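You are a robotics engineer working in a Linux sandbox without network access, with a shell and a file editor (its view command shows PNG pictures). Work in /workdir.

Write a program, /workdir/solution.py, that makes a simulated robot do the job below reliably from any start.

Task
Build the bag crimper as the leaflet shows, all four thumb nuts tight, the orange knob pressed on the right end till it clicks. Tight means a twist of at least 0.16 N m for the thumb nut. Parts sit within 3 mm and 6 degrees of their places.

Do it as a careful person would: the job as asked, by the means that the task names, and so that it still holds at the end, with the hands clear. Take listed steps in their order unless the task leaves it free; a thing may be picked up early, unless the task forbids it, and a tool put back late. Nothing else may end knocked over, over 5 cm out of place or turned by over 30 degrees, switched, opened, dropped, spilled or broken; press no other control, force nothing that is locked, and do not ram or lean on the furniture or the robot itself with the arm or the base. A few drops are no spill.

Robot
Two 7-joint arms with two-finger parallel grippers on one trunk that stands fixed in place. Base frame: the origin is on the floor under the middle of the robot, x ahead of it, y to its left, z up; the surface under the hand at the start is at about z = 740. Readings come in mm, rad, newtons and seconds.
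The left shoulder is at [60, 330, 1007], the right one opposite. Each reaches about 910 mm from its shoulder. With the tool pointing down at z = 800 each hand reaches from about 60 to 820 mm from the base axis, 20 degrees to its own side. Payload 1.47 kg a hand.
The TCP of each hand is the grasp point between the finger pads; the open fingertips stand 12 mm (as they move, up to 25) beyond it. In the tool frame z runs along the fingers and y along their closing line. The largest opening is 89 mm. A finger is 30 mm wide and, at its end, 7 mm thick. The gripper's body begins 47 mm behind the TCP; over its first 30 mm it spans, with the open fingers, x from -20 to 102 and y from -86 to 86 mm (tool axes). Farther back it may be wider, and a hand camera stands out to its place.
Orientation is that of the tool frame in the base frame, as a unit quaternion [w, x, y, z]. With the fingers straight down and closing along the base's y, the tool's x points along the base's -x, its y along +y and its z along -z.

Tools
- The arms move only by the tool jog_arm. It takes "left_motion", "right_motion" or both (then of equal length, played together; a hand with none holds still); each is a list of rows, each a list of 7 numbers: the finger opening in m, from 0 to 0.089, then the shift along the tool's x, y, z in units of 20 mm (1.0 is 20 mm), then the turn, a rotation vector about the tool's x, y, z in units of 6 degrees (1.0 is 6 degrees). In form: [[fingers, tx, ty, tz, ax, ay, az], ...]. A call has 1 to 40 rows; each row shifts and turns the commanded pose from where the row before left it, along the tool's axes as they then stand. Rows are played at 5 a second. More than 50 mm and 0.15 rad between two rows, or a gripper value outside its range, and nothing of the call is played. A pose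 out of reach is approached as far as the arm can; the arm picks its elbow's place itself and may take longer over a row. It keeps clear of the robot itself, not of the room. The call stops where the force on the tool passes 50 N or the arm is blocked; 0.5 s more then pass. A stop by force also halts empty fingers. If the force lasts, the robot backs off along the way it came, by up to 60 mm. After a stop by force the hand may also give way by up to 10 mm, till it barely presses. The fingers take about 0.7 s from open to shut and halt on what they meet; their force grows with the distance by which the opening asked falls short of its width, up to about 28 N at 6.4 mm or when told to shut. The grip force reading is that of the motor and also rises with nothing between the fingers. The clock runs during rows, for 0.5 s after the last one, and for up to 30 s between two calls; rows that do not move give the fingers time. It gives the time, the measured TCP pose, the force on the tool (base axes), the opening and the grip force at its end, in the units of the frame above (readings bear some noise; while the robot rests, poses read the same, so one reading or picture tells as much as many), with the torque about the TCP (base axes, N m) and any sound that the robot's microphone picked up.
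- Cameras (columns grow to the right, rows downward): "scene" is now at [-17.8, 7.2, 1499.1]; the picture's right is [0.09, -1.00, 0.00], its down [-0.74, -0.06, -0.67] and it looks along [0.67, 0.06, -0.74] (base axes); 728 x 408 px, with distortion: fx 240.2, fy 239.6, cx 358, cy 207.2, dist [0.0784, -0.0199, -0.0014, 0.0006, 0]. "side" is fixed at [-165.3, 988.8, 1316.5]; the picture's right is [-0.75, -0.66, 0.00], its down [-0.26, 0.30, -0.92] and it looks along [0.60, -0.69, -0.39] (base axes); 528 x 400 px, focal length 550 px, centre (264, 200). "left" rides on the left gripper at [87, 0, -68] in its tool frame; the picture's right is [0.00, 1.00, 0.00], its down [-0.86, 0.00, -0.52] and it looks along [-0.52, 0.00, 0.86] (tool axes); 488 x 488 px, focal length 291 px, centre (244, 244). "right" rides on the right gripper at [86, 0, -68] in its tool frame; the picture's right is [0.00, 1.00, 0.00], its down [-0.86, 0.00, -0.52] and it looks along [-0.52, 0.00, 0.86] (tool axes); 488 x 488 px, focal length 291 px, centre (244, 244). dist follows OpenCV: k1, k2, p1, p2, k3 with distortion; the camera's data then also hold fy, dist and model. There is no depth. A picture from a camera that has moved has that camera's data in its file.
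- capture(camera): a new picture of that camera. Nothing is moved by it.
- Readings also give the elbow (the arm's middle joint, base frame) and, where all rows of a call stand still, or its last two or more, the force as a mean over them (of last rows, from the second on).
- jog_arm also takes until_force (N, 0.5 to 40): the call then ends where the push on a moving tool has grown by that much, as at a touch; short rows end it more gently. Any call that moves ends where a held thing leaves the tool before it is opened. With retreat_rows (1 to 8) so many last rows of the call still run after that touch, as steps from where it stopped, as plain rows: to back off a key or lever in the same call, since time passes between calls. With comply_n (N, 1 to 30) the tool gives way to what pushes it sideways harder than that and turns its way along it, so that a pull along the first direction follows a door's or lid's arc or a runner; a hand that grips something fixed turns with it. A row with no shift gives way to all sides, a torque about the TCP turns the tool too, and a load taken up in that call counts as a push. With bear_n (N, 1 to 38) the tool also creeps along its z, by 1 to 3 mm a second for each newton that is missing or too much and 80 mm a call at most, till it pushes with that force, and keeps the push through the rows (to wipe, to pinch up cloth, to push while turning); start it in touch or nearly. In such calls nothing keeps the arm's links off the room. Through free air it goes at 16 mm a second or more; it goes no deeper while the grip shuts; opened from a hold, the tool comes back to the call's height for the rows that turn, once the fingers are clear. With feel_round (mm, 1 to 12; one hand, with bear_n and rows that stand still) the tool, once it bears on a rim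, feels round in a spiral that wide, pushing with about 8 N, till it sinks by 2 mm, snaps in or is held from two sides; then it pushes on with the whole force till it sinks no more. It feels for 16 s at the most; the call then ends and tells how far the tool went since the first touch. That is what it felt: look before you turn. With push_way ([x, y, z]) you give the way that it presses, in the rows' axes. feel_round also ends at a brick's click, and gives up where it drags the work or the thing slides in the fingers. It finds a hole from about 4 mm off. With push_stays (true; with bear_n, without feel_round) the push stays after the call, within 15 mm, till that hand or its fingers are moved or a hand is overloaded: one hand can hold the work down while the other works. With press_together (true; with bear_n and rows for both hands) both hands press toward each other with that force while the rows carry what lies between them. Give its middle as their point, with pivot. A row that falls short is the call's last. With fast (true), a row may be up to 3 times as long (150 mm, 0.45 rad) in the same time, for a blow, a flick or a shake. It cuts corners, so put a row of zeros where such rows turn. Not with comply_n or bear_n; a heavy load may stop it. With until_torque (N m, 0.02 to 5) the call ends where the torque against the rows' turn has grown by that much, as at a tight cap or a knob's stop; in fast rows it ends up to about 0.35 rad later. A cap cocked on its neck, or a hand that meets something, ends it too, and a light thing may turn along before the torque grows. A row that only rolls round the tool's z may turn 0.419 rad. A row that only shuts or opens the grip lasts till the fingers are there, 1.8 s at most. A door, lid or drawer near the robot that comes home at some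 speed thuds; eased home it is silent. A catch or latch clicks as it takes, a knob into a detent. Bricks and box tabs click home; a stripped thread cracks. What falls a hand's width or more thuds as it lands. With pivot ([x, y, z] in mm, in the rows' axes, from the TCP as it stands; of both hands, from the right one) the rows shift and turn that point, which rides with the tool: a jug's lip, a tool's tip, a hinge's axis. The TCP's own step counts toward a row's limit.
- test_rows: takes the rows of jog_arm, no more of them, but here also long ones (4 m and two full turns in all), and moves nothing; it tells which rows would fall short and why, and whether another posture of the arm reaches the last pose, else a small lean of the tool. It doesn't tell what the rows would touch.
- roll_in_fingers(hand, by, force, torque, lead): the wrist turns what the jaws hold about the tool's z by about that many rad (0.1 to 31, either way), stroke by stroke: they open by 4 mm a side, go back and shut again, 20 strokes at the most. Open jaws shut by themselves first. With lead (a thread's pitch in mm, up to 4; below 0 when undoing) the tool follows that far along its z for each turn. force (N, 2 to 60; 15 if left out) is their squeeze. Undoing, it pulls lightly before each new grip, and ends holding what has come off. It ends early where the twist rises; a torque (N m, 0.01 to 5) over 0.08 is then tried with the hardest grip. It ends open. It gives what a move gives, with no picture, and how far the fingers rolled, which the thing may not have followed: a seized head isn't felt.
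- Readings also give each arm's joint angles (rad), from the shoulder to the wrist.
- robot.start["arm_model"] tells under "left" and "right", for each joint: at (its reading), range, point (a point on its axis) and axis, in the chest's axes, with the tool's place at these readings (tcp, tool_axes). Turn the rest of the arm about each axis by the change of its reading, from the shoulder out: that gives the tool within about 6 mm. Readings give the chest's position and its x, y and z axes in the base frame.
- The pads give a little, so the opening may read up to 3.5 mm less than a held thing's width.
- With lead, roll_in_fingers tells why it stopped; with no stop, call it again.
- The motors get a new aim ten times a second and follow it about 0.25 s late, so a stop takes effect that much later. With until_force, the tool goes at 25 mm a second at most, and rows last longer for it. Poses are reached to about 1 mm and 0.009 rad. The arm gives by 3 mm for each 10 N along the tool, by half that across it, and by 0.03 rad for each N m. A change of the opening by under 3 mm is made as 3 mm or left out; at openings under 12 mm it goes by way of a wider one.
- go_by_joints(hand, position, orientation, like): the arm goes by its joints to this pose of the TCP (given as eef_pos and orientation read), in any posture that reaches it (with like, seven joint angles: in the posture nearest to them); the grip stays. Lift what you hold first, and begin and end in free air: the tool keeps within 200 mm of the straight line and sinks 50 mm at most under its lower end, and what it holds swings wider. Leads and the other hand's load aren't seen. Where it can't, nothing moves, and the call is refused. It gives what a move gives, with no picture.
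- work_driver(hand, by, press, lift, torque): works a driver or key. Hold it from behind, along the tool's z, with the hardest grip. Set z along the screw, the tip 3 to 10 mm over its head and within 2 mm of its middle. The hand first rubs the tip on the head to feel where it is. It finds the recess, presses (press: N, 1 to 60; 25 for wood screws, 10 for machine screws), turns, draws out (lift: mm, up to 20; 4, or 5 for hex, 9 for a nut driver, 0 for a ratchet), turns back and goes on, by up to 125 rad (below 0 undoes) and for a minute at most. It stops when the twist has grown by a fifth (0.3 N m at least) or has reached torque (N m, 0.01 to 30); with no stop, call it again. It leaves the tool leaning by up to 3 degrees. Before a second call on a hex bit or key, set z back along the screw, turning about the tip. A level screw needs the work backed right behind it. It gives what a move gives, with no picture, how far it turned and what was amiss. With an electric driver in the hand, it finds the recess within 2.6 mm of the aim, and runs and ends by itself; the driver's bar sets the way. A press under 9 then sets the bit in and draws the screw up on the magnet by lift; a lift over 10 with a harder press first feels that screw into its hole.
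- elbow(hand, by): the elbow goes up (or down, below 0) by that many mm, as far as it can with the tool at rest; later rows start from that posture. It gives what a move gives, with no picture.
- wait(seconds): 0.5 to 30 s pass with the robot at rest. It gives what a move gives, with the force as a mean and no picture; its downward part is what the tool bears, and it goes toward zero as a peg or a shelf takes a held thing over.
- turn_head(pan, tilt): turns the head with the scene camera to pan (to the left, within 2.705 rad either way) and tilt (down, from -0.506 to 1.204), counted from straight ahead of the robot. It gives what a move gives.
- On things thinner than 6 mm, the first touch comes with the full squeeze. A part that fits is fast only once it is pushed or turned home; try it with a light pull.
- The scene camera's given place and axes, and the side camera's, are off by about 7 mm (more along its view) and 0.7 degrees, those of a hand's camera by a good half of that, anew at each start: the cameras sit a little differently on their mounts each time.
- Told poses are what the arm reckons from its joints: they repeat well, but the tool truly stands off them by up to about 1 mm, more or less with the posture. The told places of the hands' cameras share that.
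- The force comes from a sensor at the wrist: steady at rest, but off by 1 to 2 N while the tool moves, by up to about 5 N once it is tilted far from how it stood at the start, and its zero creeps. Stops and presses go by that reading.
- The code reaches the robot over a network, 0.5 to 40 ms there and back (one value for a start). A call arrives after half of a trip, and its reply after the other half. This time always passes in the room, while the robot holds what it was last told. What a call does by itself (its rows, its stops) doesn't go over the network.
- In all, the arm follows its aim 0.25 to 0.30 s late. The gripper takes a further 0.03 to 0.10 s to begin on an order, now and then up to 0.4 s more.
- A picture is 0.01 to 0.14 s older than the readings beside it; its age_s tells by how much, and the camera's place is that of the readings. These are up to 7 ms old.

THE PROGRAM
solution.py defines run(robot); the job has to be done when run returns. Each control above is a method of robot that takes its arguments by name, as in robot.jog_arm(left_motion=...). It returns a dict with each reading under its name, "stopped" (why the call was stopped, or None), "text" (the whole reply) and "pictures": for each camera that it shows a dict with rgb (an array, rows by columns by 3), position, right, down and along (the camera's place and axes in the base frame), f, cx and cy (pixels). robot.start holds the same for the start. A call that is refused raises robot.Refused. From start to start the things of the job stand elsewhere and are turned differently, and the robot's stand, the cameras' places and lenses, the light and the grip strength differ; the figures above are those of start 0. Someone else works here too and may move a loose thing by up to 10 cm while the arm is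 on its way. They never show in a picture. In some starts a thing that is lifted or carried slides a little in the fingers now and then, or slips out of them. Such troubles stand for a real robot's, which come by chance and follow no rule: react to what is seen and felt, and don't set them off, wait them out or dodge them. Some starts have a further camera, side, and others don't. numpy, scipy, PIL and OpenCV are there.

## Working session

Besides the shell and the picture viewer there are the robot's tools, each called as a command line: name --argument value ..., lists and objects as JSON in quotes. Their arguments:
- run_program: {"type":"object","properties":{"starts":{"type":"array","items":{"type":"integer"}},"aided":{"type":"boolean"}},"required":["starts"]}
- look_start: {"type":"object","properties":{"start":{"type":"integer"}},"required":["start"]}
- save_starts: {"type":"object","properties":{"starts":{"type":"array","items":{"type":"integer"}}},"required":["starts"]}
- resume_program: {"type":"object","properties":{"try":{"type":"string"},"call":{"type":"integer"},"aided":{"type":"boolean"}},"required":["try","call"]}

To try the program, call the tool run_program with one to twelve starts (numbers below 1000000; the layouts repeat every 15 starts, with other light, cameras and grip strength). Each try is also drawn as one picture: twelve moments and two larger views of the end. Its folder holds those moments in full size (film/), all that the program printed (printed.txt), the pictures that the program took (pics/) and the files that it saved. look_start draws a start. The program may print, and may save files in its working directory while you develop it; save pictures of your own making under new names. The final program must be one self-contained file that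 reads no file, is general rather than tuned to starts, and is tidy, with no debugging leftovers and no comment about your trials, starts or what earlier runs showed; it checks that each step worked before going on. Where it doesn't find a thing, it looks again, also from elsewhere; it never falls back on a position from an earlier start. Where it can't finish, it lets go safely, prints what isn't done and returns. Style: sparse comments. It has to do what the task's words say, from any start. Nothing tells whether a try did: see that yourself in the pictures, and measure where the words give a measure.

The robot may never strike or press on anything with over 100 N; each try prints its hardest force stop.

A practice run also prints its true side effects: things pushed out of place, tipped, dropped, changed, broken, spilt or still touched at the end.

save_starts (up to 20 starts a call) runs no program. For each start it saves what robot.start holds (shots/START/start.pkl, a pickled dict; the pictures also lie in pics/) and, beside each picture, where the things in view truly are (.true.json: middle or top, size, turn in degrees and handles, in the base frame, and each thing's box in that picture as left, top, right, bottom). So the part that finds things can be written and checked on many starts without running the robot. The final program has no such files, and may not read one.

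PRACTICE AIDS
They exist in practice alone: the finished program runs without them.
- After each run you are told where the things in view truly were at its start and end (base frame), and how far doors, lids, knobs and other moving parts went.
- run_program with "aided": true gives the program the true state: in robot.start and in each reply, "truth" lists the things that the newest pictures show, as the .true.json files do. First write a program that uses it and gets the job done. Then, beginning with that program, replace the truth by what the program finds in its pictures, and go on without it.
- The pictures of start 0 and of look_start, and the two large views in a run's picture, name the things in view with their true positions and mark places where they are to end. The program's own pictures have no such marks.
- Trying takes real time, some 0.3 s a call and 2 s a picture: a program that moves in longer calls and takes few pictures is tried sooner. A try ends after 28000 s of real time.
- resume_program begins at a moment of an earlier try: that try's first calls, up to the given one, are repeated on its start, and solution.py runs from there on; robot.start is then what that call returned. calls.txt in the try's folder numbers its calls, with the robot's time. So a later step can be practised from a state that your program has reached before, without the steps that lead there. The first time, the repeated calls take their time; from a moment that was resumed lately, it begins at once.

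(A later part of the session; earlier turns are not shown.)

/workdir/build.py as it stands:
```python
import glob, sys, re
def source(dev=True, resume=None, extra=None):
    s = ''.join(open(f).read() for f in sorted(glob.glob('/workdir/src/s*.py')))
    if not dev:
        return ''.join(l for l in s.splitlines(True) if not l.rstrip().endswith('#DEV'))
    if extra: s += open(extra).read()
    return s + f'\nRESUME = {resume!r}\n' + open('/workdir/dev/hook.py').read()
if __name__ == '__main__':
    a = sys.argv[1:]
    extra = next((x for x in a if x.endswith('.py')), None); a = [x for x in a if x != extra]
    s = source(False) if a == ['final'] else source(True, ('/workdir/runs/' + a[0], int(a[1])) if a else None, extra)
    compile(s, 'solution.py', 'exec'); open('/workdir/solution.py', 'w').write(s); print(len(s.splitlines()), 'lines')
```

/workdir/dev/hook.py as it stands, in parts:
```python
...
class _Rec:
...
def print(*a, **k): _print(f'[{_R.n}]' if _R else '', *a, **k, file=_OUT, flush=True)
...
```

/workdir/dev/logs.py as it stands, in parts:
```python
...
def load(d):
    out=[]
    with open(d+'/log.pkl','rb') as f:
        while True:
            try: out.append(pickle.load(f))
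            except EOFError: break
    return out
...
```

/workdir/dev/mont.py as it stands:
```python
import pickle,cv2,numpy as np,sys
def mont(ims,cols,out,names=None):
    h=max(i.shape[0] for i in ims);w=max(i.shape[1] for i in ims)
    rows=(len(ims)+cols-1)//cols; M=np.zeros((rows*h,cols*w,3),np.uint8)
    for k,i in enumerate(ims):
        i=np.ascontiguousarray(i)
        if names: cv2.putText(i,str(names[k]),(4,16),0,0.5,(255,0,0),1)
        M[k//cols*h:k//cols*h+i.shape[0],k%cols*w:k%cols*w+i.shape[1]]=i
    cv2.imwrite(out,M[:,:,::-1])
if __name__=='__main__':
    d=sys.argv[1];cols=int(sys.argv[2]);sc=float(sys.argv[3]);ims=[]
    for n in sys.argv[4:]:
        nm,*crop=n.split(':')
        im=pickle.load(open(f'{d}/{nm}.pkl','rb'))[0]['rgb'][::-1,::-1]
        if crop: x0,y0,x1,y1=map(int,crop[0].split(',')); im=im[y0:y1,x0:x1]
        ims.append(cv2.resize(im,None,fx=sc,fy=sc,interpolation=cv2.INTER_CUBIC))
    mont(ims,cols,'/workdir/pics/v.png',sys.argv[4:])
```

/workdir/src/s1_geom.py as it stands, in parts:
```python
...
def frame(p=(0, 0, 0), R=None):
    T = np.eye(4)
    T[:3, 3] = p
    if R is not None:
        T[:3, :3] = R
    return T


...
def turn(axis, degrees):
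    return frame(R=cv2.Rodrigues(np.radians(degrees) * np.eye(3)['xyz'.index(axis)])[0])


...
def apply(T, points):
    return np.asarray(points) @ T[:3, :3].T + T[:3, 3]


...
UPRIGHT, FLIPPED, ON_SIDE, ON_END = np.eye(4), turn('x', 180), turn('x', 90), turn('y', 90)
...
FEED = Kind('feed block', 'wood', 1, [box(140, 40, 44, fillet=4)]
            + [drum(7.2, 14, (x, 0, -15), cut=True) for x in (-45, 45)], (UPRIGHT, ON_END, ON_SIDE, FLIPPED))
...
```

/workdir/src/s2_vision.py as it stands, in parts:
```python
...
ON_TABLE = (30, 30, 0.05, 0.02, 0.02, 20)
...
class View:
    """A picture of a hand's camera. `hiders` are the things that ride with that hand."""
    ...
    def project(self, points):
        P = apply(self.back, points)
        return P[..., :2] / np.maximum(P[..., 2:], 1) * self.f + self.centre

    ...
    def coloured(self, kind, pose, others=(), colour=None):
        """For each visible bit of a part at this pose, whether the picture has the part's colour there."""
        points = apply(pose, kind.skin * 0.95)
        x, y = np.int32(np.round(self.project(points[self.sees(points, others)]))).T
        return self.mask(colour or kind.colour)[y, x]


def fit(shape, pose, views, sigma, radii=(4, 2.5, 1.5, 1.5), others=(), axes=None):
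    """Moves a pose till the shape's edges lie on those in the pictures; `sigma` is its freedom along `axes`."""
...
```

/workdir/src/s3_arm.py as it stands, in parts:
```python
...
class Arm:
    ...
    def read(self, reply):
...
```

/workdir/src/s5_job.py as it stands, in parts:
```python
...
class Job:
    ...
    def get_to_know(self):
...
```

```bash
cd /workdir && grep -E "^\[[0-9]+\] [a-zA-Z]|SLIP|stuck|lost|maybe|DROP|found" runs/020_start55/dev.txt | sed -n 20,110p | cut -c1-150
```

```text
[22]    found thumb nut [639. 104. 750.] 0 [-0. -0.  1.] 0.9
[22]    found thumb nut [765. -63. 750.] 0 [-0.  0.  1.] 0.84
[22]    found thumb nut [713.  33. 750.] 0 [-0.  0.  1.] 0.84
[22]    maybe thumb nut [671. 199. 750.] 0 [-0.  0.  1.] 0.76
[22] SLOT lower bearing at -85, 22
[50]    lost thumb nut [765. -63. 750.] 0.33
[50]    found thumb nut [770. -64. 751.] 0 [-0. -0.  1.] 0.94
[108] PLAN ['spring sleeve at -85, 50', 'thumb nut at -85, 50', 'long axle roller at 0, 22', 'feed block at 0, -22', 'pink roller at 0, 22']
[117] SLOT lower bearing at 85, 22
[123]    SLIP jog_arm [ 410. -130.  909.] 0.0 stopped in row 9 (right hand): the held thing left the tool; the commanded pose is now the measured one
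[123] the lower bearing slipped out
[127]    found lower bearing [ 389. -141.  749.] -47 [-0.  1. -0.] 0.81
[127] SLOT lower bearing at 85, 22
[156] SLOT long axle roller at 0, 22
[163]    DROP long axle roller at 0, 22 [-20.  15. 199.]
[164] the long axle roller was let go for practice
[167]    found long axle roller [545.   5. 774.] -90 [ 0. -0.  1.] 0.9
[167] SLOT long axle roller at 0, 22
[194] SLOT double bearing at -85, 22
[211] SLOT double bearing at 85, 22
[239] SLOT pink roller at 0, 22
[251]    DROP pink roller at 0, 22 [-23.  18. 201.]
[252] the pink roller was let go for practice
[255] SLOT pink roller at 0, 22
[283]    found pink roller [509.  46. 772.] 101 [0. 0. 1.] 0.83
[283]    stuck pink roller [509.  46. 772.] [0. 0. 1.] 1
[290]    lost pink roller [509.  46. 772.] 0.33
[318]    found pink roller [543.   0. 824.] -86 [ 0. -0.  1.] 0.83
[355] SLOT bearing cover at -85, 22
[372] SLOT bearing cover at 85, 22
[377] the bearing cover is not between the pads
[381] SLOT bearing cover at 85, 22
[381]    stuck bearing cover [911.  91. 749.] [-0. -0.  1.] 1
[384]    lost bearing cover [911.  91. 749.] 0.56
[384]    found bearing cover [893.  92. 749.] 86 [ 0. -0.  1.] 0.83
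[413] SLOT feed block at 0, -22
[420]    DROP feed block at 0, -22 [ 52. -25. 212.]
[421] the feed block was let go for practice
[424] SLOT feed block at 0, -22
[452]    found feed block [428. -79. 760.] 74 [ 0.  1. -0.] 0.98
[454]    lost feed block [428. -79. 760.] 0
[481]    found feed block [428. -78. 760.] 74 [0. 1. 0.] 0.99
[484]    lost feed block [428. -78. 760.] 0.41
[512]    found feed block [429. -76. 760.] -106 [-0.  1. -0.] 0.96
[514]    lost feed block [429. -76. 760.] 0.47
[541]    found feed block [428. -78. 760.] 74 [0. 1. 0.] 0.99
[543]    lost feed block [428. -78. 760.] 0
[570]    found feed block [429. -78. 760.] -106 [-0.  1. -0.] 1.0
[573]    lost feed block [429. -78. 760.] 0
[601]    found feed block [430. -72. 760.] -106 [-0.  1. -0.] 0.95
[613] the feed block could not be picked up
[616] SLOT feed block at 0, -22
[622]    lost feed block [ 592. -251.  760.] 0
[649]    found feed block [ 593. -252.  760.] 180 [-0.  1. -0.] 1.0
[651]    lost feed block [ 593. -252.  760.] 0
[678]    found feed block [ 593. -253.  760.] 180 [-0.  1. -0.] 1.0
[680]    lost feed block [ 593. -253.  760.] 0
[707]    found feed block [ 593. -253.  760.] 180 [-0.  1. -0.] 1.0
[709]    lost feed block [ 593. -253.  760.] 0
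[709] the feed block could not be picked up
[712] SLOT feed block at 0, -22
[739]    found feed block [ 593. -253.  760.] 180 [-0.  1. -0.] 1.0
[741]    lost feed block [ 593. -253.  760.] 0
[768]    found feed block [ 593. -252.  760.] 180 [-0.  1. -0.] 1.0
[771]    lost feed block [ 593. -252.  760.] 0
[799]    found feed block [ 593. -253.  760.] 180 [-0.  1. -0.] 1.0
[802]    lost feed block [ 593. -253.  760.] 0
[830]    found feed block [ 593. -253.  760.] 180 [-0.  1. -0.] 1.0
[832]    lost feed block [ 593. -253.  760.] 0
[832]    maybe feed block [ 591. -250.  762.] 0 [0. 0. 1.] 0.68
[836]    lost feed block [ 592. -251.  760.] 0
[836] the feed block could not be picked up
[839] SLOT feed block at 0, -22
[866]    found feed block [ 593. -253.  760.] 180 [-0.  1. -0.] 1.0
[869]    lost feed block [ 593. -253.  760.] 0
[897]    found feed block [ 593. -252.  760.] 180 [-0.  1. -0.] 1.0
[899]    lost feed block [ 593. -252.  760.] 0
[926]    found feed block [ 593. -253.  760.] 180 [-0.  1. -0.] 1.0
[934] the feed block could not be picked up
[937] SLOT feed block at 0, -22
[949] the feed block could not be picked up
[952] SLOT feed block at 0, -22
[954]    lost feed block [ 592. -252.  760.] 0
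[981]    found feed block [ 593. -252.  760.] 180 [-0.  1. -0.] 1.0
[983]    lost feed block [ 593. -252.  760.] 0
[1010]    found feed block [ 593. -253.  760.] 180 [-0.  1. -0.] 1.0
[1050] SLOT spring sleeve at -85, 50
[1057]    DROP spring sleeve at -85, 50 [-88.  36. 194.]
[1058] the spring sleeve was let go for practice
[1061] SLOT spring sleeve at -85, 50
[1077] the spring sleeve at -85, 50 did not go in
```

```bash
cd /workdir && cat dev/env.py | head -60; cat dev/mkdata.py; cat dev/logs.py; ls runs/020_start55/pics | head -3; python - <<'E'
import sys; sys.path[:0]=['/workdir/dev']
import logs, mont, numpy as np
L=logs.load('/workdir/runs/020_start55')
ns=[454,484,622,651,680,741]
mont.mont([L[n][2]['pictures'][L[n][1]['camera']]['rgb'] for n in ns],3,'/workdir/pics/v.png',ns)
E
```

```text
import sys,time; sys.path[:0]=['/workdir','/workdir/dev']
import build, logs
from mont import mont
exec(compile(build.source(),'sol','exec'))
import pickle,glob
def data(pat):
    return [d for f in sorted(glob.glob(f'/workdir/data/{pat}.pkl')) for d in pickle.load(open(f,'rb'))]
def view_of(d): return View(d['pic'],max(d['opening'],10),d['mount'])
KIND={k.name:k for k in KINDS}
def draw(view,things,k=1,box=None,gamma=1,others=()):
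    im=cv2.resize(np.uint8(255*(view.image/255)**gamma),None,fx=k,fy=k,interpolation=cv2.INTER_CUBIC)
    for t in things:
        for u in view.outline(t.kind,t.pose,[o for o in [*things,*others] if o is not t])[1]:
            x,y=np.int32(np.round((u+.5)*k-.5)); im[y:y+2,x:x+2]=(0,255,0)
    if box: x0,y0,x1,y1=[int(v*k) for v in box]; im=im[y0:y1,x0:x1]
    return im
def drawfit(view,kind,pose,k=3,box=None,gamma=1,others=()):
    im=draw(view,[],k,None,gamma)
    _,px,nm=view.outline(kind,pose,others); off,con=view.search(px,nm,1.5)
    for u,o,c in zip(px,off,con):
        x,y=np.int32(np.round((u+.5)*k-.5)); im[y:y+2,x:x+2]=(0,255,0) if abs(o)<.9 and c>4 else (255,0,0) if c>4 else (0,80,255)
    if box: x0,y0,x1,y1=[int(v*k) for v in box]; im=im[y0:y1,x0:x1]
    return im
"""python dev/mkdata.py RUN: replays with the run's own solution.py, saves the state at each look"""
import sys,pickle,io,contextlib; sys.path[:0]=['/workdir','/workdir/dev']
import logs
name=sys.argv[1]
exec(compile(open(f'/workdir/runs/{name}/solution.py').read(),'sol','exec'))
D=[]; _J=[]
_i=Job.__init__
def _init(s,r): _J.append(s); _i(s,r)
Job.__init__=_init
_l=Arm.look
def _look(arm):
    job=_J[0]; v=_l(arm)
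    D.append(dict(n=_R.n,arm=arm.name,opening=arm.opening,mount=arm.mount,load=arm.load and (arm.load.kind.name,arm.load.pose.copy()),
      base=job.base and job.base.pose.copy(),placed=[str(s) for s in job.placed],loose=[(t.kind.name,t.pose.copy()) for t in job.loose]))
    return v
Arm.look=_look
class _Robot:
    class Refused(Exception): pass
L=logs.load('/workdir/runs/'+name)
with contextlib.redirect_stdout(io.StringIO()): run(_Robot,L,False)
for d in D: d['pic']=L[d['n']][2]['pictures'][d['arm']]; d['truth']=L[d['n']][2].get('truth'); d['run']=name
pickle.dump(D,open(f'/workdir/data/{name}.pkl','wb')); print(name,len(D))
import pickle
def load(d):
    out=[]
    with open(d+'/log.pkl','rb') as f:
        while True:
            try: out.append(pickle.load(f))
            except EOFError: break
    return out
def pics(d):
    return [(i,kw['camera'],r['pictures'][kw['camera']],r) for i,(n,kw,r) in enumerate(load(d)) if n=='capture']
000_left.json
000_left.png
000_right.json
```

View /workdir/pics/v.png

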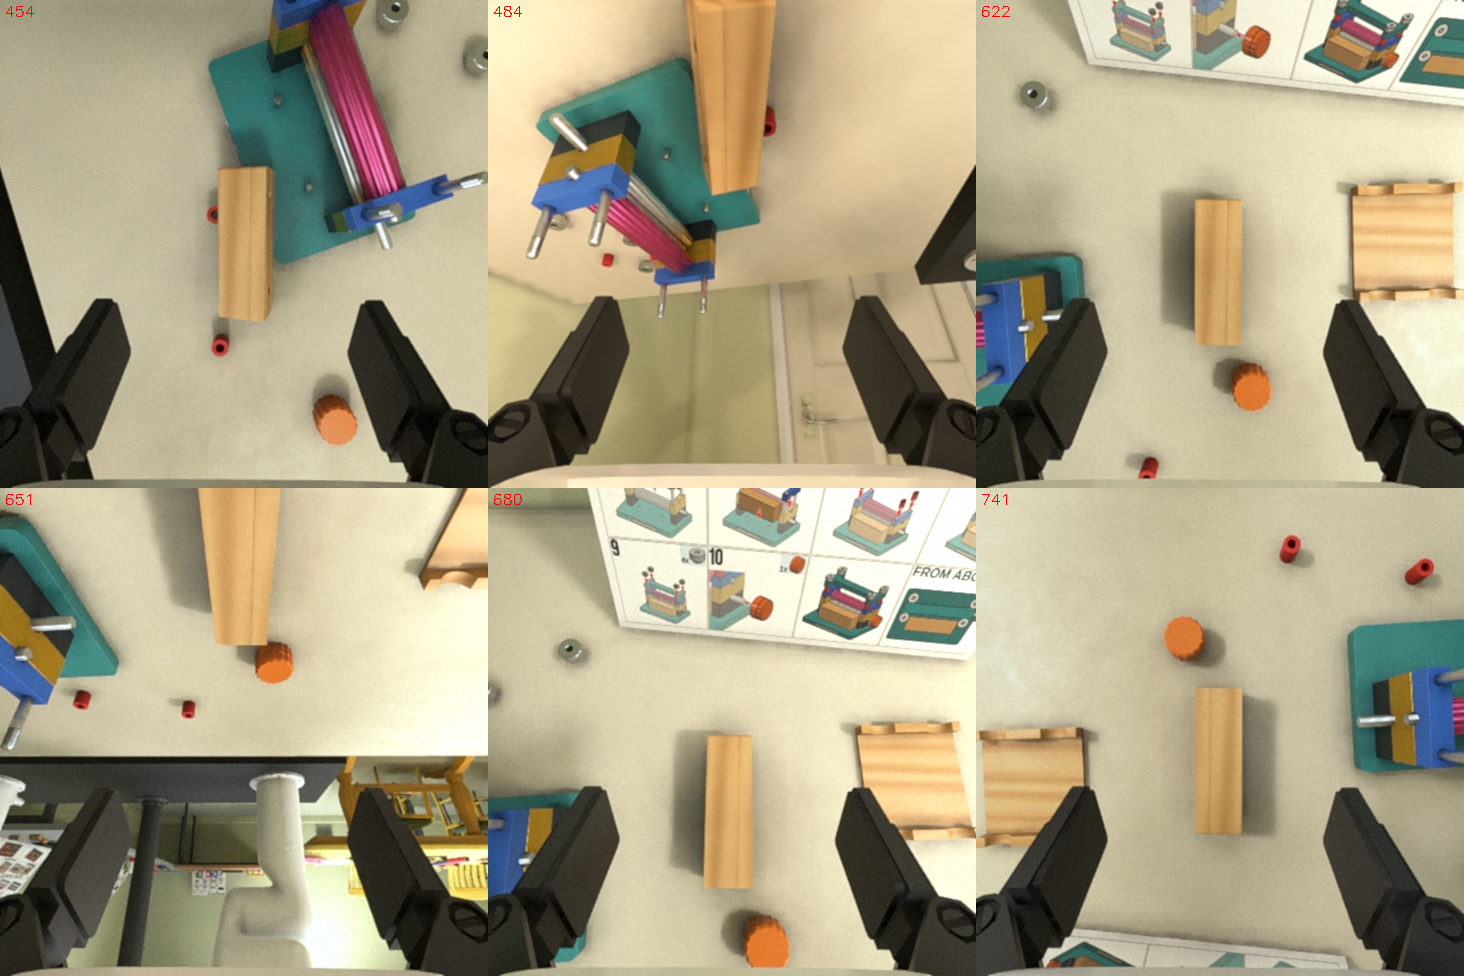

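```bash
cd /workdir && cat > dev/t40.py <<'E'
exec(open('/workdir/dev/env.py').read())
L=logs.load('/workdir/runs/020_start55')
import re
mounts={}
class R:
    class Refused(Exception): pass
import io,contextlib
_R=_Rec(R,L[:40],False); job=Job(_R)
with contextlib.redirect_stdout(io.StringIO()): job.get_to_know()
ims=[]
for n,p,h in ((454,(428,-79,760),74),(622,(593,-253,760),180),(680,(593,-253,760),180),(741,(593,-253,760),180),(651,(593,-253,760),180)):
    cam=L[n][1]['camera']; arm=job.arms[cam=='right']
    v=View(L[n][2]['pictures'][cam],89,arm.mount)
    pose=frame(p)@turn('z',h)@ON_SIDE
    m=fit(FEED,pose,[v],ON_TABLE,(5,3,2,1.5))
    c=v.coloured(FEED,m.pose)
    pixels = v.image[::4, ::4].reshape(-1, 3)
    table = np.median(pixels[pixels.sum(1) >= np.percentile(pixels.sum(1), 65)], 0)
    sm=cv2.GaussianBlur(v.image,(0,0),.8)/table*np.float32([1,.92,.8])
    H=cv2.cvtColor(sm.astype(np.float32),cv2.COLOR_RGB2HSV)
    x,y=np.int32(v.project(apply(m.pose,FEED.skin*.9))).clip(0,487).T
    print(n,m.share,m.count,c.mean(),len(c)/len(FEED.skin),table,np.percentile(H[y,x],(15,50,85),axis=0).T.round(2).tolist())
E
python dev/t40.py
```

```text
[22] 454 0.85 60 0.99640286 1.0 [200. 192. 162.] [[30.64, 31.36, 32.06], [0.47, 0.49, 0.52], [0.96, 1.02, 1.04]]
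[22] 622 0.9833333333333333 60 1.0 1.0 [233. 222. 187.] [[31.34, 31.99, 32.64], [0.5, 0.51, 0.54], [0.86, 0.9, 0.94]]
[22] 680 1.0 60 1.0 1.0 [246. 235. 201.] [[31.7, 32.38, 32.95], [0.51, 0.52, 0.55], [0.86, 0.9, 0.93]]
[22] 741 1.0 60 1.0 1.0 [206. 198. 167.] [[30.89, 31.69, 32.37], [0.49, 0.51, 0.55], [0.93, 0.98, 1.02]]
[22] 651 1.0 48 1.0 0.7110311750599521 [233. 224. 187.] [[30.18, 30.97, 31.59], [0.48, 0.49, 0.52], [0.92, 0.98, 1.0]]
```

```bash
cd /workdir && sed -n '/^\[283\]/,/^\[355\]/p' runs/020_start55/dev.txt | cut -c1-170 | head -60; echo ...; grep -E "^\[[0-9]+\] [a-zA-Z]|SLIP|stuck|lost|maybe|DROP|found|caught" runs/020_start55/dev.txt | sed -n '/^\[1050\]/,$p' | cut -c1-150 | head -50
```

```text
[283]    found pink roller [509.  46. 772.] 101 [0. 0. 1.] 0.83
[283]    stuck pink roller [509.  46. 772.] [0. 0. 1.] 1
[290]    lost pink roller [509.  46. 772.] 0.33
[318]    found pink roller [543.   0. 824.] -86 [ 0. -0.  1.] 0.83
[330]  take right pink roller [540.  18. 824.] slant 0 open 53.5 load [ 0.   0.  14.7]
[335]    load 0.45 0.72 change [ 2.2  0.1 -2.4] [0.  7.2 0.2] open 28.8
[335]  set down pink roller [ 649. -251.  756.] [-0.  0.  1.] slant 8
[338]    stop stopped in row 8 (right hand): the force on the tool changed by as muc [-0.1 -0.1 -2.7] [ 0.4 -0.3 -2.3]
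[342]  take right pink roller [ 649. -251.  755.] slant 0 open 53.5 load [ 0.   0.  14.7]
[348]    load 0.85 0.85 change [ 0.2  0.2 -1.2] [ 0.  -0.   0.2] open 28.8
[348]    base fit 0.85 288 [524.2  -1.  740.5] [ 0.   -0.08] -86.07
[350]    load 0.85 0.85 change [-0.   0.  -0.1] [-0.  0.  0.] open 28.8
[350]    base fit 0.8 274 [524.2  -1.2 740.6] [ 0.02 -0.05] -86.07
[350]    off [ 0.2 -0.7 -0.2] [ 0.1  0.3 -0.1] drop 0
[351]    stop stopped in row 15 (right hand): the force on the tool changed by as mu [-0.4 -0.3 -2.2] [ 0.1 -0.5 -4.2]
[351]    down [-0.4 -0.3 -2.2] 1.3
[352]    load 0.87 0.87 change [ 0.  -0.  -0.2] [ 0.  -0.1  0. ] open 28.8
[352]    base fit 0.79 218 [524.2  -1.1 741. ] [ 0.05 -0.24] -86.02
[352]    roller off 0.1
[355]    base fit 0.79 696 [524.6  -1.1 741.2] [-0.02 -0.11] -86.15
...
[1050] SLOT spring sleeve at -85, 50
[1057]    DROP spring sleeve at -85, 50 [-88.  36. 194.]
[1058] the spring sleeve was let go for practice
[1061] SLOT spring sleeve at -85, 50
[1072]    caught at 42.6 of 43.75
[1073]    caught at 19.3 of 43.75
[1074]    caught at 19.4 of 43.75
[1075]    caught at 19.1 of 43.75
[1076]    caught at 18.8 of 43.75
[1077] the spring sleeve at -85, 50 did not go in
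[1084] SLOT spring sleeve at -85, 50
[1096]    caught at 41.7 of 43.75
[1097]    caught at 17.7 of 43.75
[1098]    caught at 17.7 of 43.75
[1100]    caught at 17.3 of 43.75
[1101]    caught at 17.4 of 43.75
[1102] the spring sleeve at -85, 50 did not go in
[1109] SLOT spring sleeve at -85, 50
[1120]    caught at 41.7 of 43.75
[1121]    caught at 17.5 of 43.75
[1122]    caught at 17.7 of 43.75
[1124]    caught at 17.8 of 43.75
[1125]    caught at 17.8 of 43.75
[1127] the spring sleeve at -85, 50 did not go in
[1134] SLOT spring sleeve at -85, 50
[1145]    caught at 41.6 of 43.75
[1146]    caught at 17.7 of 43.75
[1147]    caught at 17.7 of 43.75
[1148]    caught at 17.7 of 43.75
[1149]    caught at 17.6 of 43.75
[1150] the spring sleeve at -85, 50 did not go in
[1157] SLOT spring sleeve at -85, 50
[1168]    caught at 42.2 of 43.75
[1169]    caught at 26.2 of 43.75
[1170]    caught at 18.2 of 43.75
[1171]    caught at 18.4 of 43.75
[1172]    caught at 18.2 of 43.75
[1173] the spring sleeve at -85, 50 did not go in
[1180] SLOT spring sleeve at -85, 50
[1191]    caught at 42.3 of 43.75
[1192]    caught at 18.2 of 43.75
[1193]    caught at 18.1 of 43.75
[1194]    caught at 18.1 of 43.75
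[1196]    caught at 18.2 of 43.75
[1198] the spring sleeve at -85, 50 did not go in
[1205] SLOT spring sleeve at -85, 50
[1216]    caught at 42.1 of 43.75
[1217]    caught at 18.1 of 43.75
[1218]    caught at 18.4 of 43.75
[1219]    caught at 18.4 of 43.75
```

```bash
cd /workdir && grep -E "^\[[0-9]+\] +[a-zA-Z]" runs/020_start45/dev.txt | grep -vE "base fit|load |off |turned|seated|down \[|stop stopped|twists|on stud" | sed -n '/DROP double/,$p' | cut -c1-150 | head -90
```

```text
[173]    DROP double bearing at 85, 22 [ 65.  -6. 202.]
[174] the double bearing was let go for practice
[177] SLOT double bearing at 85, 22
[205]    found double bearing [402. -98. 749.] 13 [0. 1. 0.] 0.81
[211]    SLIP jog_arm [392. -99. 929.] 0.0 stopped in row 10 (right hand): the held thing left the tool; the commanded pose is now the measured one
[211] the double bearing slipped out
[215] SLOT double bearing at 85, 22
[242]    found double bearing [398. -53. 749.] 162 [-0.  1.  0.] 0.82
[249]  set down double bearing [342. -43. 759.] [-0.  1.  0.] slant 15
[262]  set down double bearing [342. -43. 749.] [-0.  1.  0.] slant 30
[274]  set down double bearing [342. -43. 749.] [-0.  1. -0.] slant 30
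[286]  set down double bearing [342. -43. 749.] [-0.  1.  0.] slant 30
[298]  set down double bearing [342. -43. 749.] [-0.  1.  0.] slant 30
[310]  set down double bearing [342. -43. 749.] [-0.  1.  0.] slant 30
[315] the double bearing could not be picked up
[318] SLOT double bearing at 85, 22
[325]  set down double bearing [342. -43. 749.] [-0.  1.  0.] slant 30
[337]  set down double bearing [342. -43. 749.] [-0.  1.  0.] slant 30
[349]  set down double bearing [342. -43. 749.] [-0.  1.  0.] slant 30
[361]  set down double bearing [342. -43. 749.] [-0.  1.  0.] slant 30
[373]  set down double bearing [342. -43. 749.] [ 0.  1. -0.] slant 30
[385]  set down double bearing [342. -43. 749.] [0. 1. 0.] slant 30
[390] the double bearing could not be picked up
[393] SLOT double bearing at 85, 22
[400]  set down double bearing [342. -43. 749.] [-0.  1.  0.] slant 30
[412]  set down double bearing [342. -43. 749.] [ 0.  1. -0.] slant 30
[424]  set down double bearing [342. -43. 749.] [-0.  1.  0.] slant 30
[436]  set down double bearing [342. -43. 749.] [0. 1. 0.] slant 30
[448]  set down double bearing [342. -43. 749.] [-0.  1. -0.] slant 30
[460]  set down double bearing [342. -43. 749.] [-0.  1.  0.] slant 29
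[465] the double bearing could not be picked up
[468] SLOT double bearing at 85, 22
[474]    SLIP jog_arm [341. -40. 859.] 0.0 stopped in row 8 (left hand): the held thing left the tool; the commanded pose is now the measured one
[474] the double bearing slipped out
[478]    found double bearing [331. -24. 749.] 33 [ 0.  1. -0.] 0.92
[478] SLOT double bearing at 85, 22
[486]  set down double bearing [342. -43. 758.] [-0.  0.  1.] slant 29
[502]    caught at 75.8 of 92.0
[503]    felt [-0.9  0.4] 10.0 [-0.1  0.6 -1.2] t: 870.0 | the right tool went since the first touch: [-1.2, 0.3, -65.7] | stopped in row 2 (right han
[506] SLOT pink roller at 0, 22
[521] SLOT bearing cover at -85, 22
[533]    caught at 45.5 of 62.0
[534]    felt [-0.4  0.8] 10.1 [-2.5 -2.2  8.5] t: 935.6 | the left tool went since the first touch: [-1.3, 1.0, -0.6]
[537] SLOT bearing cover at 85, 22
[548]    caught at 61.0 of 62.0
[549]    felt [-1.6 -0.9] 9.8 [ 0.   0.5 -0.1] t: 962.9 | the left tool went since the first touch: [-2.2, -0.8, -51.3] | stopped in row 2 (left hand)
[552] SLOT feed block at 0, -22
[560]    DROP feed block at 0, -22 [-16. -56. 211.]
[561] the feed block was let go for practice
[564]    found feed block [459. -19. 781.] 84 [0. 0. 1.] 0.92
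[564] SLOT feed block at 0, -22
[571]  set down feed block [322.  77. 762.] [-0.  0.  1.] slant 0
[590] SLOT spring sleeve at -85, 50
[602]    caught at 43.3 of 43.75
[603]    felt [-1.8  0.8] -0.7 [-0.2  0.6  0.9] t: 1050.4 | the left tool went since the first touch: [-3.0, 1.3, -44.1] | stopped in row 2 (left hand
[606] SLOT spring sleeve at -85, -6
[617]    caught at 42.0 of 43.75
[618]    felt [-1.5  1.3] -2.2 [-0.2  0.5  0.7] t: 1073.8 | the left tool went since the first touch: [-2.0, 2.0, -44.0] | stopped in row 2 (left hand
[621] SLOT spring sleeve at 85, 50
[637] SLOT spring sleeve at 85, -6
[654] SLOT bridge at 0, 22
[660]    SLIP jog_arm [ 856. -490.  866.] 0.0 stopped in row 8 (right hand): the held thing left the tool; the commanded pose is now the measured one
[660] the bridge slipped out
[664]    found bridge [ 858. -488.  747.] 168 [-0. -0.  1.] 0.93
[664] SLOT bridge at 0, 22
[671]  set down bridge [ 671. -501.  747.] [ 0. -0.  1.] slant 30
[688]    caught at 4.1 of 24.0
[689]    felt [1.  0.6] -3.4 [-14.   -5.1  10.5] t: 1198.8 | the right tool went since the first touch: [0.8, 0.6, -2.0]
[692] SLOT thumb nut at -85, 50
[700]    DROP thumb nut at -85, 50 [-47.  66. 196.]
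[701] the thumb nut was let go for practice
[704]    found thumb nut [582.  -0. 769.] 0 [ 0. -0.  1.] 0.97
[704] SLOT thumb nut at -85, 50
[718]  set down thumb nut [555. 137. 750.] [ 0. -0.  1.] slant 15
[761] SLOT thumb nut at -85, -6
[801] SLOT thumb nut at 85, 50
[808]  set down thumb nut [690. 216. 750.] [-0.  0.  1.] slant 30
[820]    DROP thumb nut at 85, 50 [104.  52. 196.]
[821] the thumb nut was let go for practice
[824]    found thumb nut [ 554. -473.  753.] -53 [ 0.  1. -0.] 0.8
[824] SLOT thumb nut at 85, 50
[840]  set down thumb nut [690. 176. 750.] [-0.  0.  1.] slant 45
[883] SLOT thumb nut at 85, -6
[886]    lost thumb nut [ 554. -473.  753.] 0
[914]    found thumb nut [ 602. -519.  754.] -45 [0. 1. 0.] 0.91
[929]  set down thumb nut [ 574. -401.  759.] [-0.  0.  1.] slant 30
[934] the thumb nut could not be picked up
[937] SLOT thumb nut at 85, -6
[975] SLOT knob at 120, 22
[992]    touch [11.5 -0.4  0.2] [ 0.9  0.3 -0.3] 
```

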